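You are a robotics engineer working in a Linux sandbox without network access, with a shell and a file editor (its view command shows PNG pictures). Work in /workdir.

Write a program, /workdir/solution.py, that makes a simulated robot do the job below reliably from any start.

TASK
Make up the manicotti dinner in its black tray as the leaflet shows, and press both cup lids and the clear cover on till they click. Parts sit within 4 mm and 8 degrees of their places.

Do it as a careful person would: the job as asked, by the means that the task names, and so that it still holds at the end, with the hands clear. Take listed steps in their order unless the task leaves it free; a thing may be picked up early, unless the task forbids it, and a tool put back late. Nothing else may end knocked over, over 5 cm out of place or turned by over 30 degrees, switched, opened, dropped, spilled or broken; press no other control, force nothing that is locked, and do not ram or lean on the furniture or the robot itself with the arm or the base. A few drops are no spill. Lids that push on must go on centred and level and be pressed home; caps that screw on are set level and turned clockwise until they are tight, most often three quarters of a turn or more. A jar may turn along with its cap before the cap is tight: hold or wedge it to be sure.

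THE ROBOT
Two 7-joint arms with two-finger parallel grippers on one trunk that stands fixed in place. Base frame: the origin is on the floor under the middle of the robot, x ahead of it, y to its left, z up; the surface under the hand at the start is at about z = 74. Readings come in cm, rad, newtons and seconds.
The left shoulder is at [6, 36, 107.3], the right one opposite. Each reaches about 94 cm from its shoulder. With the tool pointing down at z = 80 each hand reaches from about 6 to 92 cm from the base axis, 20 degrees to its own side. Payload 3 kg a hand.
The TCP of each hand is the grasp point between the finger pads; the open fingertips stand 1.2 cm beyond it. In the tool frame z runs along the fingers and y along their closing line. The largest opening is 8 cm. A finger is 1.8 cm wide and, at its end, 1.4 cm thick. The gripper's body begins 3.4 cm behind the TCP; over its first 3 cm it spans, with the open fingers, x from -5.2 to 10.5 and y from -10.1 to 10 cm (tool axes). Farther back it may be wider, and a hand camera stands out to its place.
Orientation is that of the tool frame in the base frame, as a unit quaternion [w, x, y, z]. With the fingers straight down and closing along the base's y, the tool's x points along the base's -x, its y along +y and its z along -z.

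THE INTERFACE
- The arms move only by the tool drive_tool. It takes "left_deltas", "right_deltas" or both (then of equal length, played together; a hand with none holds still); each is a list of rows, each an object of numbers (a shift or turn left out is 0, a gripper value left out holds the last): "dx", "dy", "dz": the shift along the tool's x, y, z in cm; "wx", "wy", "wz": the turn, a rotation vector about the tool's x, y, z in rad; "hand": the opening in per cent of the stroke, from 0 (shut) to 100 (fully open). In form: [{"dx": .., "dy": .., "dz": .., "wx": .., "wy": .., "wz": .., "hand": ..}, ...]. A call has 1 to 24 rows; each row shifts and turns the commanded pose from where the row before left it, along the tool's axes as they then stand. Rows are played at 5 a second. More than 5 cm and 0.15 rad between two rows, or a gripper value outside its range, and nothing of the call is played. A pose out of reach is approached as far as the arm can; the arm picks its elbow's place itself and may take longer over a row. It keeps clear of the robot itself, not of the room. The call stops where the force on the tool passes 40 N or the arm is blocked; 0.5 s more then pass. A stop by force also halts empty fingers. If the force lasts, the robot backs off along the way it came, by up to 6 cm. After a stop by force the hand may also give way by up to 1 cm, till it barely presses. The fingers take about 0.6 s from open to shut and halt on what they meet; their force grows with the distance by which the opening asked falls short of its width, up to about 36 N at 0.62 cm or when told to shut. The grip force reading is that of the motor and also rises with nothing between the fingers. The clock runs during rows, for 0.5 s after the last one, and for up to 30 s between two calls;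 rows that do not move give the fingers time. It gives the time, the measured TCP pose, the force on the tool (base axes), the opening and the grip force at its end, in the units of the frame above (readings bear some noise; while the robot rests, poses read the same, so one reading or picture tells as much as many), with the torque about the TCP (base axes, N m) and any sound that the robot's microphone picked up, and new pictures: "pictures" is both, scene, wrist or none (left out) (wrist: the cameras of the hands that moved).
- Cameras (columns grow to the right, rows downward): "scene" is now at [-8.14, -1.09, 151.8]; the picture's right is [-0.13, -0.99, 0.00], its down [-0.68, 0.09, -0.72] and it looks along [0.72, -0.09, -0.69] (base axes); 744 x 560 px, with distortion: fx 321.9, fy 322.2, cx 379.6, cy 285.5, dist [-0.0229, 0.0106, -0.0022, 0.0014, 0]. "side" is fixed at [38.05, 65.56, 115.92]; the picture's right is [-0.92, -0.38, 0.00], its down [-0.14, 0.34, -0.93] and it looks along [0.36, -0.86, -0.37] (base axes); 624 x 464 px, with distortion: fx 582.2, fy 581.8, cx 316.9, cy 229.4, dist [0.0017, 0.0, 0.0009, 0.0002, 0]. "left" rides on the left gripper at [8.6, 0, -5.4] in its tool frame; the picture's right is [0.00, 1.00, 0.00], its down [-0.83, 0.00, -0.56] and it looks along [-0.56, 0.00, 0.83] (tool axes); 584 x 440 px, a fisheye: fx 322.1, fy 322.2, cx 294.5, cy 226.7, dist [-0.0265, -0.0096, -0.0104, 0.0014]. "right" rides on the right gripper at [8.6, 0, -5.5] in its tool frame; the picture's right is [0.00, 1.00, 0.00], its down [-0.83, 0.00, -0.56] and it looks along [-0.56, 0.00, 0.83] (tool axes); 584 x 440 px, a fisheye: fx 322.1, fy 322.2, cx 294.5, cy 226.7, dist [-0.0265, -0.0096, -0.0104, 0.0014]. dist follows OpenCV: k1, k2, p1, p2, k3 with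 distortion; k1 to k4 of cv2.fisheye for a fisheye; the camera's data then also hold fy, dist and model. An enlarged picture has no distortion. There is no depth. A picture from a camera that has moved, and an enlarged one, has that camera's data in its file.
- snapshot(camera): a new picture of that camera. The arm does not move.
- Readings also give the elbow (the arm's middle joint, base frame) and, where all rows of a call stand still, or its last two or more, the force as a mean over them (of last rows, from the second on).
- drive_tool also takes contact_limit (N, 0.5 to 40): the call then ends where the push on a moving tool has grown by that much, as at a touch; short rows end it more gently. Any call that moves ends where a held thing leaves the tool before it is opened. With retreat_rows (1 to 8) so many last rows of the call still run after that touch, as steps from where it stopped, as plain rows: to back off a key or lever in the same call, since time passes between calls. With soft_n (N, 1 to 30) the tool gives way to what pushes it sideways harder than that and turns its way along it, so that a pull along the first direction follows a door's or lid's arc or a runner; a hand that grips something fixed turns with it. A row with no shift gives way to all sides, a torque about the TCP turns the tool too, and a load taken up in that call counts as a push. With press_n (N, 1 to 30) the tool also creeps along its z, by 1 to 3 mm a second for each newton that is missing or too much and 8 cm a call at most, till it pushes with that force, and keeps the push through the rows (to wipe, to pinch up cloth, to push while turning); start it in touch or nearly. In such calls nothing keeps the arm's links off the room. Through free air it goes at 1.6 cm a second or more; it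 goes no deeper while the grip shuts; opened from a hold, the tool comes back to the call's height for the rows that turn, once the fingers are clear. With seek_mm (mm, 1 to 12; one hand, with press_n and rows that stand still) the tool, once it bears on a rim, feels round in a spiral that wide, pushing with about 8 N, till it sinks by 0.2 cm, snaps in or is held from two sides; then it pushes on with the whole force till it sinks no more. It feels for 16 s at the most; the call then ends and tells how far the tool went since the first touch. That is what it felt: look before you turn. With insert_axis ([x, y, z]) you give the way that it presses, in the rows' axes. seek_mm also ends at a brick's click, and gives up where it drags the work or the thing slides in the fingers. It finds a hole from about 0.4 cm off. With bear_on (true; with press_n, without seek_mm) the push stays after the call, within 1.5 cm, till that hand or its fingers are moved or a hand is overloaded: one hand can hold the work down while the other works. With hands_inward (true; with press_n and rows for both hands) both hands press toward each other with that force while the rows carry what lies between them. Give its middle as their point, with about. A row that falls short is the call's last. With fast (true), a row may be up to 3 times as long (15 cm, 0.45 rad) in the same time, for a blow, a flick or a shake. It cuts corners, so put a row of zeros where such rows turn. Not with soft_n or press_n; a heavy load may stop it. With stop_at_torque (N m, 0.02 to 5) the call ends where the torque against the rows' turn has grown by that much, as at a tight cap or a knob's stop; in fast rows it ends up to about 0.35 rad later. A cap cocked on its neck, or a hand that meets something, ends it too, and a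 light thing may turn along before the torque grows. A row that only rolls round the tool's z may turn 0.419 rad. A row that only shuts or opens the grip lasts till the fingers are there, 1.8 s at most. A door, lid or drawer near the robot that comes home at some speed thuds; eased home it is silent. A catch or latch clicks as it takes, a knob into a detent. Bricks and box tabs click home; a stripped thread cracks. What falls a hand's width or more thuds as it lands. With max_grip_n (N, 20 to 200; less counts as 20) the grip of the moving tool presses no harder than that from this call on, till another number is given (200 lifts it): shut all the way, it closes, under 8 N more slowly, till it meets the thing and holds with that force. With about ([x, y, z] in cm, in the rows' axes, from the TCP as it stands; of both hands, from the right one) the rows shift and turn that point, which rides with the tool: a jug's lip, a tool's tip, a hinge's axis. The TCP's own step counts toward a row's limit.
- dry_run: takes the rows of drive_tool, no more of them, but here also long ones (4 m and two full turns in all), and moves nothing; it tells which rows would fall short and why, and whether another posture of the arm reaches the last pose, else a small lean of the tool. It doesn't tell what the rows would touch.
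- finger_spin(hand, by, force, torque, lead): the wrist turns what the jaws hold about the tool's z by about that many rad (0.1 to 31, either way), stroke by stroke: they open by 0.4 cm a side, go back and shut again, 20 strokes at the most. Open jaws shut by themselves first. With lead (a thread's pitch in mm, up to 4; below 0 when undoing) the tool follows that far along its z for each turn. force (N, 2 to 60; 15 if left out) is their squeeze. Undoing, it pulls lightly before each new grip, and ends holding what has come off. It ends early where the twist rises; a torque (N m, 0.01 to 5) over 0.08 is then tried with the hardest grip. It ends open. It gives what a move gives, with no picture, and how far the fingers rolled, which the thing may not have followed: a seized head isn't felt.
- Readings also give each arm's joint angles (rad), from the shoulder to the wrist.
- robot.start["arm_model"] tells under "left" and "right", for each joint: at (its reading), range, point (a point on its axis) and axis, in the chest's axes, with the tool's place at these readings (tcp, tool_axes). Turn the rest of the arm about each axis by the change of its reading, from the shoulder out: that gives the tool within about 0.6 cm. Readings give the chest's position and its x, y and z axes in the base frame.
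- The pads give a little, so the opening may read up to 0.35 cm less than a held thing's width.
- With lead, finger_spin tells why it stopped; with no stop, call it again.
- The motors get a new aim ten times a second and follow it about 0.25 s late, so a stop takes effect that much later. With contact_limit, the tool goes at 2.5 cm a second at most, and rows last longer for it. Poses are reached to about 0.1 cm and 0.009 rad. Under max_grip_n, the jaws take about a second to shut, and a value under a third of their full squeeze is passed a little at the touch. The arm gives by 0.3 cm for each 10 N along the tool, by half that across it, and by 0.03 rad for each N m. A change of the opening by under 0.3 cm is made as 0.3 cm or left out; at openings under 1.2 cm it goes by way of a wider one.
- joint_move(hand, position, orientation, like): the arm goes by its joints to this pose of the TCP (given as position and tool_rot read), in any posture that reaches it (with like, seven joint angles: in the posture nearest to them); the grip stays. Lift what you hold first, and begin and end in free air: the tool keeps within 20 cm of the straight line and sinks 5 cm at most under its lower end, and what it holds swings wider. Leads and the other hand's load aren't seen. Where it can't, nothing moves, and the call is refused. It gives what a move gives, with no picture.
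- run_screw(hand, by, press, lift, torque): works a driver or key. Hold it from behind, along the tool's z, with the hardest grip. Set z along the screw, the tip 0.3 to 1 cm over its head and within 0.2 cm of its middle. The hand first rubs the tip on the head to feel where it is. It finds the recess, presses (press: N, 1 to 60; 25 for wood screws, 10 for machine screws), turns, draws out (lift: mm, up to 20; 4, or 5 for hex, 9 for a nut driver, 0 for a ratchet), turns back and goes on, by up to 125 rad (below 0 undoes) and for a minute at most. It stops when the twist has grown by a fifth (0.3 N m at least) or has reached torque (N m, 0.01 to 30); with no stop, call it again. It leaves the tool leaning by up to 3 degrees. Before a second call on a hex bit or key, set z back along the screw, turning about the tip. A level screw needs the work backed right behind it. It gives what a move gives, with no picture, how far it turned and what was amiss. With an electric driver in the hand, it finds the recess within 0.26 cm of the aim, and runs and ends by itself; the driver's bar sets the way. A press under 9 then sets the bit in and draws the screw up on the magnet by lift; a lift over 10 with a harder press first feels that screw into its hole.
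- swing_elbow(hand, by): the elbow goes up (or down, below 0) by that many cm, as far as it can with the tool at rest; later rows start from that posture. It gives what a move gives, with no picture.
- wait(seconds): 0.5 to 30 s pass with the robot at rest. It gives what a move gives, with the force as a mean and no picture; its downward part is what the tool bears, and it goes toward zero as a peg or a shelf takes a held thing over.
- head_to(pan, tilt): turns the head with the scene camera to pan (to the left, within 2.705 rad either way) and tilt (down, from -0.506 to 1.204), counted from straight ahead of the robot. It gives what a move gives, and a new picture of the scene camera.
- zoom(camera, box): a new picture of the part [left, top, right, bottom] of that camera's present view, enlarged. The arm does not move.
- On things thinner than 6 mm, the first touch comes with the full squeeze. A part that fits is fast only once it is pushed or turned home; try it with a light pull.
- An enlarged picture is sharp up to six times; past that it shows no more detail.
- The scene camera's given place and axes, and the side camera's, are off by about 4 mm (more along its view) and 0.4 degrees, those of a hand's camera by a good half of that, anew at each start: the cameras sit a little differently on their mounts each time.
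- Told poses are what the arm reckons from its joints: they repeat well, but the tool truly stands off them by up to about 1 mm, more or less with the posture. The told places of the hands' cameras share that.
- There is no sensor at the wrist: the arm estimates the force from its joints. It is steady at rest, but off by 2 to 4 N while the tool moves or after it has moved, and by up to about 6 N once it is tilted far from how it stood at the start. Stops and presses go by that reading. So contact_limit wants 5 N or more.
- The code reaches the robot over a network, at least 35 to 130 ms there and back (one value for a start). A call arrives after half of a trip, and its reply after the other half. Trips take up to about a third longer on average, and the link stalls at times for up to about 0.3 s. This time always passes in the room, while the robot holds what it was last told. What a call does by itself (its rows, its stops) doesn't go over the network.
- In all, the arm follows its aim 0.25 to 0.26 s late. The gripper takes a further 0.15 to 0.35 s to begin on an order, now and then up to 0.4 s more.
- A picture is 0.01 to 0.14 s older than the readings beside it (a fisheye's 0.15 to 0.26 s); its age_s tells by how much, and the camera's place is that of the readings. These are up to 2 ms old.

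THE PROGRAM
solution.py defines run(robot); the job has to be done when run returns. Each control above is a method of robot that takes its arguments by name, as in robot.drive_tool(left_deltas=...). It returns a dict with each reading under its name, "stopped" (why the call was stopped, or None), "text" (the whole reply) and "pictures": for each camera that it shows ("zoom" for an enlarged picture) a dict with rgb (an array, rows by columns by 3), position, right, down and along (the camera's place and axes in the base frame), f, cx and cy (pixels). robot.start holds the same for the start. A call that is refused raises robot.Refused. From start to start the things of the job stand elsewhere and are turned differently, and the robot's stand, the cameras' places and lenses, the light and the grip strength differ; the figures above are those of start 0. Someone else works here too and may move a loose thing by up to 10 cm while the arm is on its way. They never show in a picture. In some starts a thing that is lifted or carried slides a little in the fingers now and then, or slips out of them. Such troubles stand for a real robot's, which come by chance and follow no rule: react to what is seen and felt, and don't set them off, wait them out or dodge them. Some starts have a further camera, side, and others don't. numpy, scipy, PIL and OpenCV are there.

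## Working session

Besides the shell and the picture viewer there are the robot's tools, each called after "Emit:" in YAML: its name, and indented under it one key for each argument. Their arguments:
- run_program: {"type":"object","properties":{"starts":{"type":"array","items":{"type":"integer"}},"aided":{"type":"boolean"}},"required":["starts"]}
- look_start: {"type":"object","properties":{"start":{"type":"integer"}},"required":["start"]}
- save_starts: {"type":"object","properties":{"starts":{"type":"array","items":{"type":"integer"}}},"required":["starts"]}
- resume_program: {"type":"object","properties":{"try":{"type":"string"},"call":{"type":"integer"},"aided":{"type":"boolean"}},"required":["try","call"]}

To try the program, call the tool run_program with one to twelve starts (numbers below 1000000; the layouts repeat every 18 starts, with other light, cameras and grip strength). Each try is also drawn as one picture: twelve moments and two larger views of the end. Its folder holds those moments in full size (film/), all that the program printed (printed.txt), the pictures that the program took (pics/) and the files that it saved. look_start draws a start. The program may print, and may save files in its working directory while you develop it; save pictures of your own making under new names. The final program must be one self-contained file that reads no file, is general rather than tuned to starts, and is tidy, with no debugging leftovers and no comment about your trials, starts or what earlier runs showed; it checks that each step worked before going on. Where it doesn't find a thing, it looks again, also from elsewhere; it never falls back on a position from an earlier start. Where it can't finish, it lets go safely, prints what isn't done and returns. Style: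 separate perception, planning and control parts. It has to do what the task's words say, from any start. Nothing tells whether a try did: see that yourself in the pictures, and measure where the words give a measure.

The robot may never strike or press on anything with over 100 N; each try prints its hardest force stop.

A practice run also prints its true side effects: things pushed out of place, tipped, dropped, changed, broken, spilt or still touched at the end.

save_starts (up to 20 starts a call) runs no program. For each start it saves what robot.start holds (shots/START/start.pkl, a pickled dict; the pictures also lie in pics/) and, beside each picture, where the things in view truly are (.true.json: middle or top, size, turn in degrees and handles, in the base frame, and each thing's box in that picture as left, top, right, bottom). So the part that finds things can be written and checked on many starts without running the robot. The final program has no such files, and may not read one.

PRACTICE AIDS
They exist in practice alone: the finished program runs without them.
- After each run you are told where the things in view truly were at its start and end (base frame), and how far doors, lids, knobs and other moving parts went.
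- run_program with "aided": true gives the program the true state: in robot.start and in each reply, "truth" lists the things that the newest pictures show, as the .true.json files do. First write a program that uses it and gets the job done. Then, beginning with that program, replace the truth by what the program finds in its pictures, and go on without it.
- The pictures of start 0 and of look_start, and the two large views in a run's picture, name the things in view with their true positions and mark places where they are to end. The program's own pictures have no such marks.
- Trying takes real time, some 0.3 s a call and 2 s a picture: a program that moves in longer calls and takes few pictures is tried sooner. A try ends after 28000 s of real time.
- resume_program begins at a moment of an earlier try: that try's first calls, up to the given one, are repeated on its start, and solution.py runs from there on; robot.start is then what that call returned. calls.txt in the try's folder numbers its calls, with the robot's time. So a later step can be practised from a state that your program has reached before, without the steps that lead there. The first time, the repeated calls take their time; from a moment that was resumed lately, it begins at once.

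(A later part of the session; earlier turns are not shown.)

```bash
cd /workdir && cat src/f_control.py
```

```text
# ======================================================================================
# Control
# ======================================================================================

PARKED = {"left": pointing_down([60, 58, 98]), "right": pointing_down([60, -64, 100])}
LOOKOUTS = {"left": [pointing_down([72, y, TABLE_Z + 22]) for y in (24, 2)],
            "right": [pointing_down([72, y, TABLE_Z + 22]) for y in (-20, -44)]}
SCENE_MOUNT_SPREAD = (0.4, 0.4, 0.6, 0.007, 0.007, 0.007)
HAND_MOUNT_SPREAD = (0.2, 0.2, 0.3, 0.006, 0.006, 0.006)
MOST_ROWS, ROW_TURN = 24, 7.0
TOUCH_N = 5
PRESS_N = (14, 22, 30)
HOVER = 2.2
MOVES_PER_SEAT = 10


class Mishap(Exception):
    """A step went wrong in a way that a fresh look may put right."""


class OutOfSight(Mishap):
    """A part isn't where it was thought to be."""


class Unfinished(Exception):
    """The job can't be brought to its end."""


class Arm:
    """One arm with its gripper and its camera."""

    def __init__(self, robot, side):
        self.robot, self.side, self.reply = robot, side, robot.start
        self.aim = self.pose
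        self.mount = np.zeros(6)
        self.hold = None            # the opening at which it holds a part
        self.clicked = False

    @property
    def pose(self):
        w, x, y, z = self.reply[f"{self.side}_tool_rot"]
        return Pose(self.reply[f"{self.side}_position"], Rotation.from_quat([x, y, z, w]).as_matrix())

    @property
    def opening(self):
        return self.reply[f"{self.side}_grip_width"]

    def drive(self, rows, end, **options):
        """Play rows that lead to the pose end. Tells if they ran through."""
        self.reply = self.robot.drive_tool(**{f"{self.side}_deltas": rows}, **options)
        self.clicked |= "snap" in self.reply["text"]
        distance, angle = end.gap(self.pose)
        lost_track = self.reply["stopped"] or "press_n" in options or distance > 0.3 or angle > 1.5
        self.aim = end.toward(self.pose, 1.0 if lost_track else 0.3)
        if self.hold is not None and self.opening < self.hold - 0.5:
            self.hold = None
            raise Mishap("the part slipped out of the fingers")
        return not self.reply["stopped"]

    def follow(self, poses, step, **options):
        """Go through the poses in rows of at most step. Tells if the arm got there unstopped."""
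        stops = [self.aim]
        for goal in poses:
            start, (distance, angle) = stops[-1], stops[-1].gap(goal)
            count = int(np.ceil(max(distance / step, angle / ROW_TURN) - 0.002))
            stops += [start.toward(goal, (i + 1) / count) for i in range(count)]
        for first in range(0, len(stops) - 1, MOST_ROWS):
            batch = stops[first:first + MOST_ROWS + 1]
            changes = [a.inverse() @ b for a, b in zip(batch, batch[1:])]
            rows = [dict(zip(("dx", "dy", "dz", "wx", "wy", "wz"),
                             map(float, [*change.p, *Rotation.from_matrix(change.R).as_rotvec()])))
                    for change in changes]
            if not self.drive(rows, batch[-1], **options):
                return False
        return True

    def go(self, *poses, step=4.0):
        if not self.follow(poses, step):
            raise Mishap(f"the {self.side} arm was stopped on its way")

    def feel_toward(self, goal):
        """Creep to the goal, or till the tool touches something."""
        self.follow([goal], 0.3, contact_limit=TOUCH_N)

    def rise(self, by):
        self.go(self.aim.shifted(by * Z), step=1.5)

    def open_to(self, opening):
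        self.hold = None
        if abs(opening - self.opening) > 0.1:
            self.drive([{"hand": float(100 * min(opening / FULL_OPENING, 1))}, {}], self.aim)

    def close_on(self, form):
        self.clicked = False
        self.drive([{"hand": 0}, {}, {}], self.aim, max_grip_n=form.squeeze)
        if abs(self.opening - form.width) > 0.55:
            self.open_to(max(self.opening, form.width) + 0.45)
            raise Mishap("the fingers missed the part")
        self.hold = self.opening

    def press(self, force, **options):
        self.drive([{}] * 8, self.aim, press_n=force, **options)

    def look(self):
        self.reply = self.robot.wait(seconds=0.5)
        picture = self.robot.snapshot(camera=self.side)["pictures"][self.side]
        return View(picture, self.pose, self.opening).mounted(self.mount)


class Head:
    """The scene camera."""

    def __init__(self, robot):
        self.robot, self.mount = robot, np.zeros(6)

    def overview(self):
        x, y, z = WORK_MIDDLE - self.robot.start["pictures"]["scene"]["position"]
        reply = self.robot.head_to(pan=float(np.arctan2(y, x)), tilt=float(np.arctan2(-z, np.hypot(x, y))))
        return View(reply["pictures"]["scene"]).mounted(self.mount)

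    def close_ups(self, overview):
        """Enlarged views of the left, middle and right of the table, each with the middle of what it shows."""
        looks = []
        for y in (30, -1, -32):
            middle = WORK_MIDDLE + y * Y
            pixel, half = overview.project(middle + Z), 0.27 * overview.focal * np.array([1, 0.75])
            reply = self.robot.zoom(camera="scene", box=[int(v) for v in (*(pixel - half), *(pixel + half))])
            looks.append((View(reply["pictures"]["zoom"]).mounted(self.mount), middle[:2], (24, 18)))
        return looks


class Cook:
    """Does the job step by step and checks each step."""

    def __init__(self, robot):
        self.world, self.head = World(), Head(robot)
        self.arms = {side: Arm(robot, side) for side in SIDES}

    def make_dinner(self):
        self.set_up()
        *contents, cover = self.world.seats
        for _ in range(3):
            for seat in contents:
                self.fill(seat)
            if self.inspect(contents):
                self.fill(cover)
                return
        raise Unfinished("parts keep leaving their places")

    # ---- moving about ----

    def travel(self, arm, goal):
        """Take an empty hand to the goal, over everything on the table."""
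        if np.linalg.norm((goal.p - arm.aim.p)[:2]) < 1 and goal.gap(arm.aim)[1] < 5:
            return arm.go(goal)
        relief = Relief(self.world.obstacles())
        poses = route(arm.side, arm.aim, goal, hand_points(FULL_OPENING), relief, 2.5)
        arm.go(*[at_least(pose, TABLE_Z + 10) for pose in poses[:-1]], goal)

    def park(self, *sides):
        for arm in (self.arms[side] for side in sides):
            if arm.aim.gap(PARKED[arm.side])[0] > 1:
                self.travel(arm, PARKED[arm.side])
                arm.open_to(FULL_OPENING)

    def take_arm(self, side):
        self.park(*(other for other in SIDES if other != side))
        return self.arms[side]

    def look_from(self, arm, pose):
        """Look with an open hand from that pose, or from as much higher as the things around ask for."""
        relief = Relief(self.world.obstacles())
        self.travel(arm, at_least(pose, relief.safe_height(pose, hand_points(FULL_OPENING)) + 0.8))
        arm.open_to(FULL_OPENING)
        return arm.look()

    def let_go(self):
        """Set down whatever a hand still holds, and lift the hands off the work."""
        for arm in self.arms.values():
            if arm.hold is not None:
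                opening, arm.hold = arm.hold + 0.6, None
                arm.feel_toward(arm.aim.shifted((TABLE_Z + 1.4 - arm.aim.p[2]) * Z))
                arm.open_to(opening)
            arm.follow([at_least(arm.aim, TABLE_Z + 10)], 1.5)

    # ---- getting to know the table ----

    def hand_looks(self):
        for side, poses in LOOKOUTS.items():
            for pose in poses:
                yield self.look_from(self.take_arm(side), pose), pose.p[:2], (20, 15)

    def set_up(self):
        """Find the tray, set the cameras right by it, and find all else."""
        world = self.world
        self.park(*SIDES)
        overview = self.head.overview()
        close_ups = [look[0] for look in self.head.close_ups(overview)]
        if not (world.find_tray(overview, close_ups)
                or any(world.find_tray(view, [view]) for view, *_ in self.hand_looks())):
            raise Unfinished("the tray is nowhere to be seen")
        for side in SIDES:
            arm = self.take_arm(side)
            views = [self.look_from(arm, pose) for pose in calibration_poses(side, world.tray)]
            tray, mount, quality = calibrate(views, world.tray, 0.6, HAND_MOUNT_SPREAD)
            if quality > 0.5:
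                world.tray, world.tray_home, arm.mount = tray, tray, mount
        self.head.mount = calibrate(close_ups, world.tray, 1e-3, SCENE_MOUNT_SPREAD)[1]
        self.survey()

    def survey(self, thorough=False):
        """Find the loose parts from the head, and also from the hands if need be."""
        self.park(*SIDES)
        overview = self.head.overview()
        looks = self.head.close_ups(overview)
        self.world.find_board(overview)
        self.world.find_loose_parts(looks)
        if thorough or len(self.world.parts) < len(self.world.seats):
            self.world.find_loose_parts(looks + list(self.hand_looks()))

    def inspect(self, seats):
        """Check from above that the parts are still in these seats. Tells if they all are."""
        world = self.world
        arm = self.take_arm("right")
        doubtful = [seat for seat in seats if not any(other.under is seat for other in seats)]
        for yaw in (0, -60, 60):
            if doubtful:
                view = self.look_from(arm, pointing_down(world.tray.p + 13 * Z, world.tray.yaw + yaw))
                world.see_tray(view)
                doubtful = [seat for seat in doubtful if not world.confirm(view, seat)]
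        for seat in doubtful:
            seat.part = None
        if doubtful:
            self.survey()
        return not doubtful

    # ---- one seat ----

    def fill(self, seat):
        """Keep moving parts of the right kind till one lies in the seat."""
        sought = 0
        for _ in range(MOVES_PER_SEAT):
            if seat.part is not None:
                return
            try:
                self.advance(seat)
            except Mishap as mishap:
                print(f"{seat.kind.name} for the {seat.name}: {mishap}; looking again")
                self.let_go()
                self.survey(thorough=isinstance(mishap, OutOfSight) and sought > 0)
                sought += isinstance(mishap, OutOfSight)
        if seat.part is None:
            raise Unfinished(f"no {seat.kind.name} could be set in the {seat.name}")

    def plan(self, part, seat):
        return plan_move(self.world, part, seat, {side: arm.aim for side, arm in self.arms.items()})

    def advance(self, seat):
        """Bring a part to the seat, or to a stopover on its way there."""
        world = self.world
        parts = world.loose(seat.kind)
        if not parts:
            raise OutOfSight("none is in sight")
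        parts = [part for part in parts if world.over_tray(part.pose.p)] or parts
        moves = [move for move in (self.plan(part, seat) for part in parts) if move]
        if not moves:
            raise Mishap("no hand can take it")
        move = self.close_in(min(moves, key=lambda move: move.cost + 0.1 * move.pick.tool.gap(move.place.tool)[0]), seat)
        if move is not None:
            arm = self.arms[move.side]
            held = self.pick(arm, move)
            self.carry(arm, move, held)
            self.place(arm, move, held)
            self.check(arm, move, seat)

    def close_in(self, move, seat):
        """Measure the part from ever nearer till it lies still. Gives the move to make; None if it is seated."""
        part, height, within = move.part, 7.0, 11.0
        for _ in range(6):
            arm, before = self.take_arm(move.side), part.pose
            view = self.look_from(arm, move.pick.tool.shifted(height * Z))
            if not self.world.see_part(view, part, within):
                raise OutOfSight("it isn't where it was")
            self.world.see_neighbours(view, part)
            if not seat.clicks and self.world.is_in(part, seat):
                seat.part = part
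                return None
            looked, move = move, self.plan(part, seat)
            if move is None:
                raise Mishap("no hand can take it")
            shift, turned = looked.pick.tool.gap(move.pick.tool)
            still = np.linalg.norm(part.pose.p - before.p) < 0.35
            if height < 5 and still and move.side == looked.side and turned < 20:
                return move
            height, within = (3.5, 3.0) if shift < 4 and move.side == looked.side else (7.0, 11.0)
        raise Mishap("it doesn't lie still")

    def pick(self, arm, move):
        """Take the part. Gives its pose in the tool's frame."""
        tool, form = move.pick.tool, move.part.form
        above = tool.shifted(tool.R[:, 2] * (arm.aim.p[2] - tool.p[2]) / tool.R[2, 2])
        arm.go(above)
        arm.open_to(form.width + min(move.pick.room, 1.8))
        arm.feel_toward(tool)
        if (tool.p - arm.pose.p) @ tool.R[:, 2] > 0.3:
            arm.go(above, step=1.0)
            raise Mishap("the fingers came down on something")
        arm.close_on(form)
        return tool.inverse() @ move.part.pose

    def carry(self, arm, move, held):
        """Bring the held part over its seat."""
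        body = held.apply(move.part.form.body)
        margin = 1.0 + 0.08 * np.linalg.norm(body, axis=1).max()
        relief = Relief(self.world.obstacles(without=move.part))
        arm.go(*route(arm.side, arm.aim, move.place.tool.shifted(HOVER * Z),
                      np.vstack([body, hand_points(arm.hold)]), relief, margin), step=1.5)

    def line_up(self, arm, move, held):
        """Measure the held part and the tray in one picture. Gives the tool's pose that seats the part."""
        part = move.part
        for _ in range(3):
            view = arm.look()
            seen, quality = measure_held(view, part.kind, arm.pose, held)
            held = seen if quality > 0.35 else held
            part.pose = arm.pose @ held
            if part.kind is not COVER:
                self.world.see_tray(view, part)
            goal = setting_pose(part.form, move.place.tool, held, self.world.seat_pose(move.seat))
            shift, turned = arm.pose.gap(goal.shifted(HOVER * Z))
            arm.go(goal.shifted(HOVER * Z), step=1.0)
            if shift < 0.5 and turned < 1.5:
                break
        return goal

    def place(self, arm, move, held):
        """Lower the part into its seat, press it home if it has to click, and let it go."""
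        seat, form = move.seat, move.part.form
        goal = self.line_up(arm, move, held)
        for offset in (0 * X, 0.2 * X, -0.2 * X, 0.2 * Y, -0.2 * Y):
            aim = goal.shifted(self.world.tray.R @ offset)
            if offset.any():
                arm.go(arm.aim.shifted(0.6 * Z), aim.shifted(1.5 * Z), step=0.6)
            arm.feel_toward(aim.shifted(-0.25 * Z))
            if arm.pose.p[2] - goal.p[2] < 0.45:
                break
        for force in PRESS_N:
            if seat.clicks and not arm.clicked:
                arm.press(force)
        if seat.clicks and not arm.clicked:
            arm.press(PRESS_N[-1], seek_mm=3)
        arm.open_to(form.width + np.clip(move.place.room, 0.45, 0.9))
        arm.go(arm.aim.shifted(-3 * arm.aim.R[:, 2]), step=1.0)
        move.part.pose = self.world.seat_pose(seat)

    def check(self, arm, move, seat):
        """See where the part lies now; it counts as seated if that is right and it clicked where it must."""
        world, part = self.world, move.part
        view = self.look_from(arm, move.place.tool.shifted(5 * Z))
        if part.kind is not COVER:
            world.see_tray(view)
        seen = world.see_part(view, part, 3.0)
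        if move.seat is seat and (arm.clicked if seat.clicks else seen and world.is_in(part, seat)):
            seat.part = part


def run(robot):
    cook = Cook(robot)
    try:
        cook.make_dinner()
    except (Mishap, Unfinished, robot.Refused) as trouble:
        print(f"Giving up: {trouble}.")
    try:
        cook.let_go()
        cook.park(*SIDES)
    except (Mishap, robot.Refused) as trouble:
        print(f"The hands couldn't be parked: {trouble}.")
    missing = [f"{seat.kind.name} ({seat.name})" for seat in cook.world.seats if seat.part is None]
    print("Not done: " + ", ".join(missing) if missing else "The dinner is made up; lids and cover clicked home.")
```

```bash
cd /workdir && cat src/c_vision.py
```

```text
# ======================================================================================
# Perception
# ======================================================================================


class View:
    """A picture and the camera that took it."""

    def __init__(self, picture, tool=None, opening=FULL_OPENING):
        self.picture = picture
        self.told_axes = np.array([picture["right"], picture["down"], picture["along"]], float)
        self.axes, self.eye = self.told_axes, np.array(picture["position"], float)
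        self.focal = picture["f"]
        self.rgb = cv2.GaussianBlur(picture["rgb"].astype(np.float32), (0, 0), 0.7)
        self.maps = {}
        self.clear = self._unobstructed(tool, opening)

    def mounted(self, error):
        """The same picture with the camera shifted and turned on its mount by error."""
        view = copy.copy(self)
        view.eye = self.picture["position"] + error[:3] @ self.told_axes
        view.axes = Rotation.from_rotvec(error[3:]).as_matrix() @ self.told_axes
        return view

    def project(self, points):
        local = (points - self.eye) @ self.axes.T
        x, y, z = local[..., 0], local[..., 1], local[..., 2]
        model = self.picture.get("model")
        if model == "fisheye":
            r = np.maximum(np.hypot(x, y), 1e-9)
            angle = np.minimum(np.arctan2(r, z), 1.3)
            bent = angle * np.polyval([*self.picture["dist"][::-1], 1], angle ** 2)
            x, y = x * bent / r, y * bent / r
        else:
            x, y = x / np.maximum(z, 1e-3), y / np.maximum(z, 1e-3)
            if model is not None:
                k1, k2, p1, p2, k3 = self.picture["dist"]
                r2 = x * x + y * y
                scale = np.polyval([k3, k2, k1, 1], r2)
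                x, y = (x * scale + 2 * p1 * x * y + p2 * (r2 + 2 * x * x),
                        y * scale + 2 * p2 * x * y + p1 * (r2 + 2 * y * y))
        return np.stack([self.focal * x + self.picture["cx"],
                         self.picture.get("fy", self.focal) * y + self.picture["cy"]], -1)

    def pixels_per_cm(self, points):
        return self.focal / np.linalg.norm(points - self.eye, axis=-1)

    def _unobstructed(self, tool, opening):
        """1 where the picture shows the room, 0 on the gripper and outside the lens's circle."""
        rows, columns = self.rgb.shape[:2]
        clear = np.ones((rows, columns), np.float32)
        if tool is not None:
            clear[:] = 0
            middle = (round(self.picture["cx"]), round(self.picture["cy"]))
            cv2.circle(clear, middle, round(0.97 * self.focal), 1, -1)
            for side, pair in itertools.product((1, -1), zip(FINGER, FINGER[1:])):
                corners = [[x, side * (opening / 2 + y), z + 0.05] for z, near, far in pair
                           for y in (near + 0.1, far + 0.15) for x in (-1.0, 1.05)]
                pixels = self.project(tool.apply(np.array(corners)))
                cv2.fillConvexPoly(clear, cv2.convexHull(np.int32(pixels.round())), 0)
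            palm = self.project(tool.apply(np.linspace([2.1, -12, PALM_Z], [2.1, 12, PALM_Z], 25)))
            cv2.fillPoly(clear, [np.int32([*palm, (2 * columns, rows), (-columns, rows)])], 0)
        return clear

    def colour(self, colour):
        """How much each pixel has that colour, from 0 to 1."""
        if colour not in self.maps:
            (middle, spread), saturated, bright = colour
            hue, saturation, value = cv2.split(cv2.cvtColor(self.rgb, cv2.COLOR_RGB2HSV))
            off = np.abs((hue - middle + 180) % 360 - 180) / spread
            self.maps[colour] = ramp(off, 1.4, 0.9) * ramp(saturation, *saturated) * ramp(value, *bright)
        return self.maps[colour]

    def tone(self, weights):
        """A weighted sum of the logarithms of red, green and blue."""
        if weights not in self.maps:
            self.maps[weights] = np.log(self.rgb + 10) @ np.float32(weights)
        return self.maps[weights]

    def behind(self, bodies):
        """The same view with the pixels of these convex bodies (arrays of points) left out."""
        view = copy.copy(self)
        view.clear = self.clear.copy()
        for body in bodies:
            if (unit(body - self.eye) @ self.axes[2]).min() > 0.1:
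                points, normals, _ = silhouette(body, self.eye, 40)
                cv2.fillPoly(view.clear, [np.int32(self.project(points + 0.1 * normals).round())], 0)
        return view


def sample(image, pixels):
    """The image's values at an array of pixel positions; 0 outside it."""
    flat = np.float32(np.clip(pixels, -9, 9999)).reshape(-1, 2)
    padded = np.pad(flat, ((0, 256 - len(flat) % 256), (0, 0))).reshape(-1, 256, 2)
    values = cv2.remap(image, padded, None, cv2.INTER_LINEAR).reshape(-1, *image.shape[2:])
    return values[:len(flat)].reshape(pixels.shape[:-1] + image.shape[2:])


def silhouette(skin, eye, count):
    """Evenly spread points on the outline of a convex body seen from eye; their normals, tangents."""
    along = unit(skin.mean(0) - eye)
    right = unit(np.cross(along, np.eye(3)[np.argmin(np.abs(along))]))
    rays = skin - eye
    flat = rays @ np.array([right, np.cross(along, right)]).T / np.maximum(rays @ along, 0.1)[:, None]
    hull = cv2.convexHull(np.float32(flat * 1000), returnPoints=False).ravel()
    corners = skin[np.append(hull, hull[0])]
    lengths = np.linalg.norm(np.diff(unit(corners - eye), axis=0), axis=1) + 1e-9
    places = np.interp(np.linspace(0, lengths.sum(), count, endpoint=False) + 1e-6,
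                       np.append(0, np.cumsum(lengths)), np.arange(len(corners)))
    side = np.minimum(places.astype(int), len(hull) - 1)
    steps = np.diff(corners, axis=0)[side]
    points = corners[side] + (places - side)[:, None] * steps
    normals = unit(np.cross(steps, points - eye))
    return points, normals * np.sign((normals * (points - skin.mean(0))).sum(1))[:, None], unit(steps)


def ring(frame, radius, count, facing=1):
    """Points on a circle round the frame's z, their normals (inward if facing is -1), tangents."""
    normals = circle(1, count) @ frame.R.T
    return frame.p + radius * normals, facing * normals, np.cross(frame.R[:, 2], normals)


def joined(*outlines):
    return tuple(np.vstack(arrays) for arrays in zip(*outlines))


def those(outline, chosen):
    return tuple(array[chosen] for array in outline)


def level_outline(pose, points, normals):
    """An outline from points and normals in the frame of pose, its tangents level in that frame."""
    return pose.apply(points), normals @ pose.R.T, np.cross(Z, normals) @ pose.R.T


def filled(points, normals, margin):
    """Points inside an outline, and points margin outside it."""
    middle, inner = points.mean(0), points - 0.6 * margin * normals
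    return np.vstack([middle + share * (inner - middle) for share in (1, 0.6)]), points + margin * normals


class PartModel:
    """The edges of a part across which its tone falls; those under floor (a height) are hidden."""

    def __init__(self, kind, floor=0.0):
        self.kind, self.tone, self.floor = kind, kind.tone, floor

    def outline(self, pose, eye):
        outline = silhouette(pose.apply(self.kind.form.skin), eye, 90)
        seen_from = pose.inverse().apply(eye)
        if self.kind.form is CUP:
            wall = those(outline, pose.inverse().apply(outline[0])[:, 2] < 1)
            outline = joined(wall, ring(pose @ Pose(SAUCE_TOP * Z), SAUCE_RADIUS, 50))
        if self.kind.form is ROLL and abs(seen_from[0]) - 5 > 0.4 * np.hypot(*seen_from[1:]):
            end = pose @ Pose(5 * np.sign(seen_from[0]) * X, turn(Y, 90))
            filling = ring(end, FILLING_RADIUS, 36, -1)
            outline = joined(outline, those(filling, filling[1] @ unit(eye - end.p) < 0))
        return those(outline, outline[0][:, 2] > self.floor)

    def image(self, view):
        return view.colour(self.kind.colour)

    def probes(self, pose, eye):
        if self.kind.form is CUP:
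            return filled(*ring(pose @ Pose(SAUCE_TOP * Z), SAUCE_RADIUS, 40)[:2], 0.45)
        return filled(*silhouette(pose.apply(self.kind.form.skin), eye, 40)[:2], 0.45)


class CoverModel:
    """The cover's outline, its white flange and its handle, all lighter than what is around."""

    tone = COVER.tone

    def outline(self, pose, eye):
        points, normals = rectangle(*COVER_HALF, 1.0, 1.5)
        points, normals = those((points + COVER_FLANGE * Z, normals),
                                ((points - pose.inverse().apply(eye)) * normals).sum(1) > 1)
        return joined(silhouette(pose.apply(SHELL), eye, 80), silhouette(pose.apply(HANDLE), eye, 70),
                      level_outline(pose, points, normals),
                      level_outline(pose, points - COVER_BAND * normals, -normals))

    def image(self, view):
        return view.tone(self.tone)

    def probes(self, pose, eye):
        flange = rectangle(*np.subtract(COVER_HALF, COVER_BAND / 2), 1.0, 1.0)[0] + COVER_FLANGE * Z
        handle = lattice([-3, -0.5, HANDLE_TOP], [3, 0.5, HANDLE_TOP], 0.5)
        points, normals, _ = silhouette(pose.apply(SHELL), eye, 90)
        dome = rectangle(9.0, 4.5, 1.0, 0.0)[0] + DOME_TOP * Z
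        return pose.apply(np.vstack([flange, handle])), np.vstack([points + 0.8 * normals, pose.apply(dome)])


class BoardModel:
    """The blue board's outline."""

    tone = (-1.0, 1.0, 0.0)

    def outline(self, pose, eye):
        return silhouette(pose.apply(BOARD_BODY), eye, 120)

    def image(self, view):
        return view.tone(self.tone)

    def probes(self, pose, eye):
        points, normals, _ = self.outline(pose, eye)
        return points - 0.7 * normals, points + 0.7 * normals


class TrayModel:
    """The tray's pockets and walls, which are darker than its deck, and its rim against the table."""

    tone = (-0.7, -0.7, -0.7)

    def __init__(self):
        edges = []
        for middle in SLOTS:
            points, normals = rectangle(*SLOT_HALF, 0.55, 0.35)
            edges.append((points + middle, normals))
        for middles, radius in ((BALL_POCKETS, BALL_POCKET), (CUP_POCKETS, CUP_POCKET)):
            edges += [(circle(radius, 28) + middle, circle(1, 28)) for middle in middles]
        self.pockets = joined(*edges)
        self.walls = rectangle(*np.subtract(TRAY_HALF, TRAY_WALL + 0.04), 0.55, 0.8)
        self.rim = rectangle(*np.subtract(TRAY_HALF, TRAY_WALL / 2), 1.8, 1.2)

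    def outline(self, pose, eye):
        eye = pose.inverse().apply(eye)
        (feet, outward), (rim, rim_normals) = (those(edge, ((edge[0] - eye) * edge[1]).sum(1) > 2.5)
                                               for edge in (self.walls, self.rim))
        points, normals = joined(self.pockets, (feet, -outward))
        points = points + TRAY_DECK * Z
        rays = eye - points
        at_rim = points + rays * ((TRAY_RIM - TRAY_DECK + 0.2) / rays[:, 2:])
        open_to_view = (np.abs(at_rim[:, :2]) < np.subtract(TRAY_HALF, 0.5)).all(1)
        return level_outline(pose, *joined(those((points, normals), open_to_view), (rim + TRAY_RIM * Z, rim_normals)))

    def image(self, view):
        return view.tone(self.tone)

    def probes(self, pose, eye):
        return filled(*silhouette(pose.apply(TRAY_BODY), eye, 90)[:2], 0.7)


STEP = 0.5          # pixels between the samples on a line across an edge
SPAN = 4            # samples on each side of an edge that its test looks at
PIXEL_NOISE = 2.0
FAR_REACHES = (1.5, 1.0, 0.6, 0.35, 0.25)       # cm to either side of an outline, round by round
NEAR_REACHES = (0.8, 0.5, 0.3, 0.2, 0.13)


def lines_across(pixels, across, along, offsets):
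    """Pixel positions on three close lines across an edge at each of its pixels."""
    return (pixels[:, None, None] + offsets[:, None, None] * across[:, None, None]
            + np.array([-1.5, 0, 1.5])[:, None] * along[:, None, None])


def halfway(view, pixels, across, along):
    """Move edge pixels to where the colour is halfway between that of the two sides."""
    offsets = np.arange(-2.75, 3, STEP)
    colours = sample(view.rgb, lines_across(pixels, across, along, offsets)).mean(2)
    inner, outer = colours[:, :2].mean(1), colours[:, -2:].mean(1)
    share = np.einsum("ijc,ic->ij", colours - outer[:, None], inner - outer)
    share /= ((inner - outer) ** 2).sum(1)[:, None] + 1e-6
    return pixels + np.clip(STEP * (share.clip(0, 1) - 0.5).sum(1), -1.5, 1.5)[:, None] * across


def find_edges(view, model, pose, reach):
    """Look across the model's outline, reach cm to either side, for a fall of its tone.

    Gives the outline's points (model frame), the pixels found, their normals, their weights,
    and how many points of the outline were in view.
    """
    points, normals, tangents = model.outline(pose, view.eye)
    pixels = view.project(points)
    along = unit(view.project(points + 0.01 * tangents) - pixels)
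    across = along[:, ::-1] * [1, -1]
    across *= np.sign(((view.project(points + 0.01 * normals) - pixels) * across).sum(1))[:, None]
    widths = np.clip(reach * view.pixels_per_cm(points), 2.5, 40)
    steps = int(widths.max(initial=2.5) / STEP) + 1
    offsets = np.arange(-steps - SPAN, steps + SPAN + 1) * STEP
    lines = lines_across(pixels, across, along, offsets)
    profiles = np.lib.stride_tricks.sliding_window_view(
        sample(view.tone(model.tone), lines).mean(2), 2 * SPAN + 1, axis=1)
    clear = np.lib.stride_tricks.sliding_window_view(
        sample(view.clear, lines[:, :, 1]), 2 * SPAN + 1, axis=1).min(2) > 0.99
    fall = np.maximum(profiles[..., :SPAN].mean(2) - profiles[..., -SPAN:].mean(2), 0) * clear
    offsets = offsets[SPAN:-SPAN]
    nearness = np.abs(offsets) / widths[:, None]
    peaks = (fall >= np.roll(fall, 1, 1)) & (fall >= np.roll(fall, -1, 1)) & (nearness <= 1)
    best = (np.sqrt(fall) * (1 - 0.4 * nearness ** 2) * peaks).argmax(1).clip(1, len(offsets) - 2)
    rows = np.arange(len(best))
    found = peaks[rows, best] & (fall[rows, best] > 0.06) & clear[rows, best - 1] & clear[rows, best + 1]
    hits = halfway(view, (pixels + offsets[best, None] * across)[found], across[found], along[found])
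    return (pose.inverse().apply(points[found]), hits, across[found],
            np.minimum(fall[rows, best][found] / 0.3, 1), clear[:, steps].sum())


def adjust(model, scene, spread, reaches):
    """Fit unknowns with a normal prior of that spread so that the model lies on its edges.

    scene(unknowns) lists (view, pose of the model). Gives the unknowns and the share of the
    visible outline that was found where the fit puts it.
    """
    state = np.zeros(len(spread))
    for reach in reaches:
        edges = [find_edges(view, model, pose, reach) for view, pose in scene(state)]
        weights = np.concatenate([edge[3] for edge in edges])
        scales = np.concatenate([np.maximum(0.3 * reach * view.pixels_per_cm(pose.apply(edge[0])), 0.8)
                                 for (view, pose), edge in zip(scene(state), edges)])

        def misses(unknowns):
            return np.concatenate([((view.project(pose.apply(points)) - hits) * across).sum(1)
                                   for (view, pose), (points, hits, across, *_) in zip(scene(unknowns), edges)])

        miss = misses(state)
        slopes = np.stack([(misses(state + 1e-4 * e) - miss) / 1e-4 for e in np.eye(len(state))], 1)
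        change = np.zeros(len(state))
        for softness in (3, 2, 1.4, 1, 1, 1):
            trust = weights / (1 + ((miss + slopes @ change) / (softness * scales)) ** 2) ** 2 / PIXEL_NOISE ** 2
            change = -np.linalg.solve(slopes.T * trust @ slopes + np.diag(spread ** -2.0),
                                      slopes.T * trust @ miss + state / spread ** 2)
        state = state + change
    agreeing = (np.abs(miss + slopes @ change) < 1.5 * scales).sum()
    return state, agreeing / max(sum(edge[4] for edge in edges), 25)


def fit(model, views, guess, spread, reaches, axes=np.eye(3)):
    """The pose near guess at which the model matches the views, and how well it does."""
    def scene(change):
        pose = guess.nudged(change, axes)
        return [(view, pose) for view in views]

    change, quality = adjust(model, scene, np.array(spread, float), reaches)
    return guess.nudged(change, axes), quality


TRAY, BOARD = TrayModel(), BoardModel()


def calibrate(views, tray, tray_spread, mount_spread):
    """Find the tray's pose together with the error of the mount of the camera that took the views."""
    def scene(unknowns):
        pose = tray.nudged(unknowns[:6])
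        return [(view.mounted(unknowns[6:]), pose) for view in views]

    spread = np.array([tray_spread, tray_spread, 0.02, 1e-4, 1e-4, tray_spread / 20, *mount_spread])
    found, quality = adjust(TRAY, scene, spread, (1.2, 0.8, 0.5, 0.3, 0.2, 0.12, 0.1))
    return tray.nudged(found[:6]), found[6:], quality


CELL = 0.3


def search(view, model, middle, half, yaws):
    """Match the model at each yaw and each place within half of middle, at middle's height.

    Gives the local best matches as (score, pose), the best first.
    """
    probes = []
    for yaw in yaws:
        sets = model.probes(Pose(middle, turn(Z, yaw)), view.eye)
        rays = [points - view.eye for points in sets]
        level = [view.eye + ray * (middle[2] - view.eye[2]) / ray[:, 2:] for ray in rays]
        probes.append([np.rint((points - middle)[:, :2] / CELL).astype(int) for points in level])
    rim = max(np.abs(cells).max() for pair in probes for cells in pair)
    counts = np.rint(np.broadcast_to(half, 2) / CELL).astype(int) + rim
    grid = np.stack(np.meshgrid(*[np.arange(-n, n + 1) * CELL for n in counts], 0.0, indexing="ij"), -1)
    grid = grid[:, :, 0] + middle
    pixels = view.project(grid)
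    seen = sample(view.clear, pixels)
    top = cv2.GaussianBlur(sample(model.image(view), pixels) * seen, (0, 0), 0.6)
    seen = cv2.GaussianBlur(seen, (0, 0), 0.6)
    scores = []
    for pair in probes:
        means = []
        for cells in pair:
            kernel = np.zeros((2 * rim + 1, 2 * rim + 1), np.float32)
            np.add.at(kernel, tuple((cells + rim).T), 1 / len(cells))
            share = cv2.filter2D(seen, -1, kernel)
            means.append((cv2.filter2D(top, -1, kernel) / np.maximum(share, 1e-3), share))
        (inside, share), (outside, _) = means
        scores.append(((inside - outside) * ramp(share, 0.2, 0.7))[rim:-rim, rim:-rim])
    best, yaw_index = np.max(scores, 0), np.argmax(scores, 0)
    peaks = np.argwhere((best >= cv2.dilate(best, np.ones((7, 7)))) & (best > 0.1))
    return sorted(((best[i, j], Pose(grid[i + rim, j + rim], turn(Z, yaws[yaw_index[i, j]]))) for i, j in peaks),
                  key=lambda match: -match[0])
```

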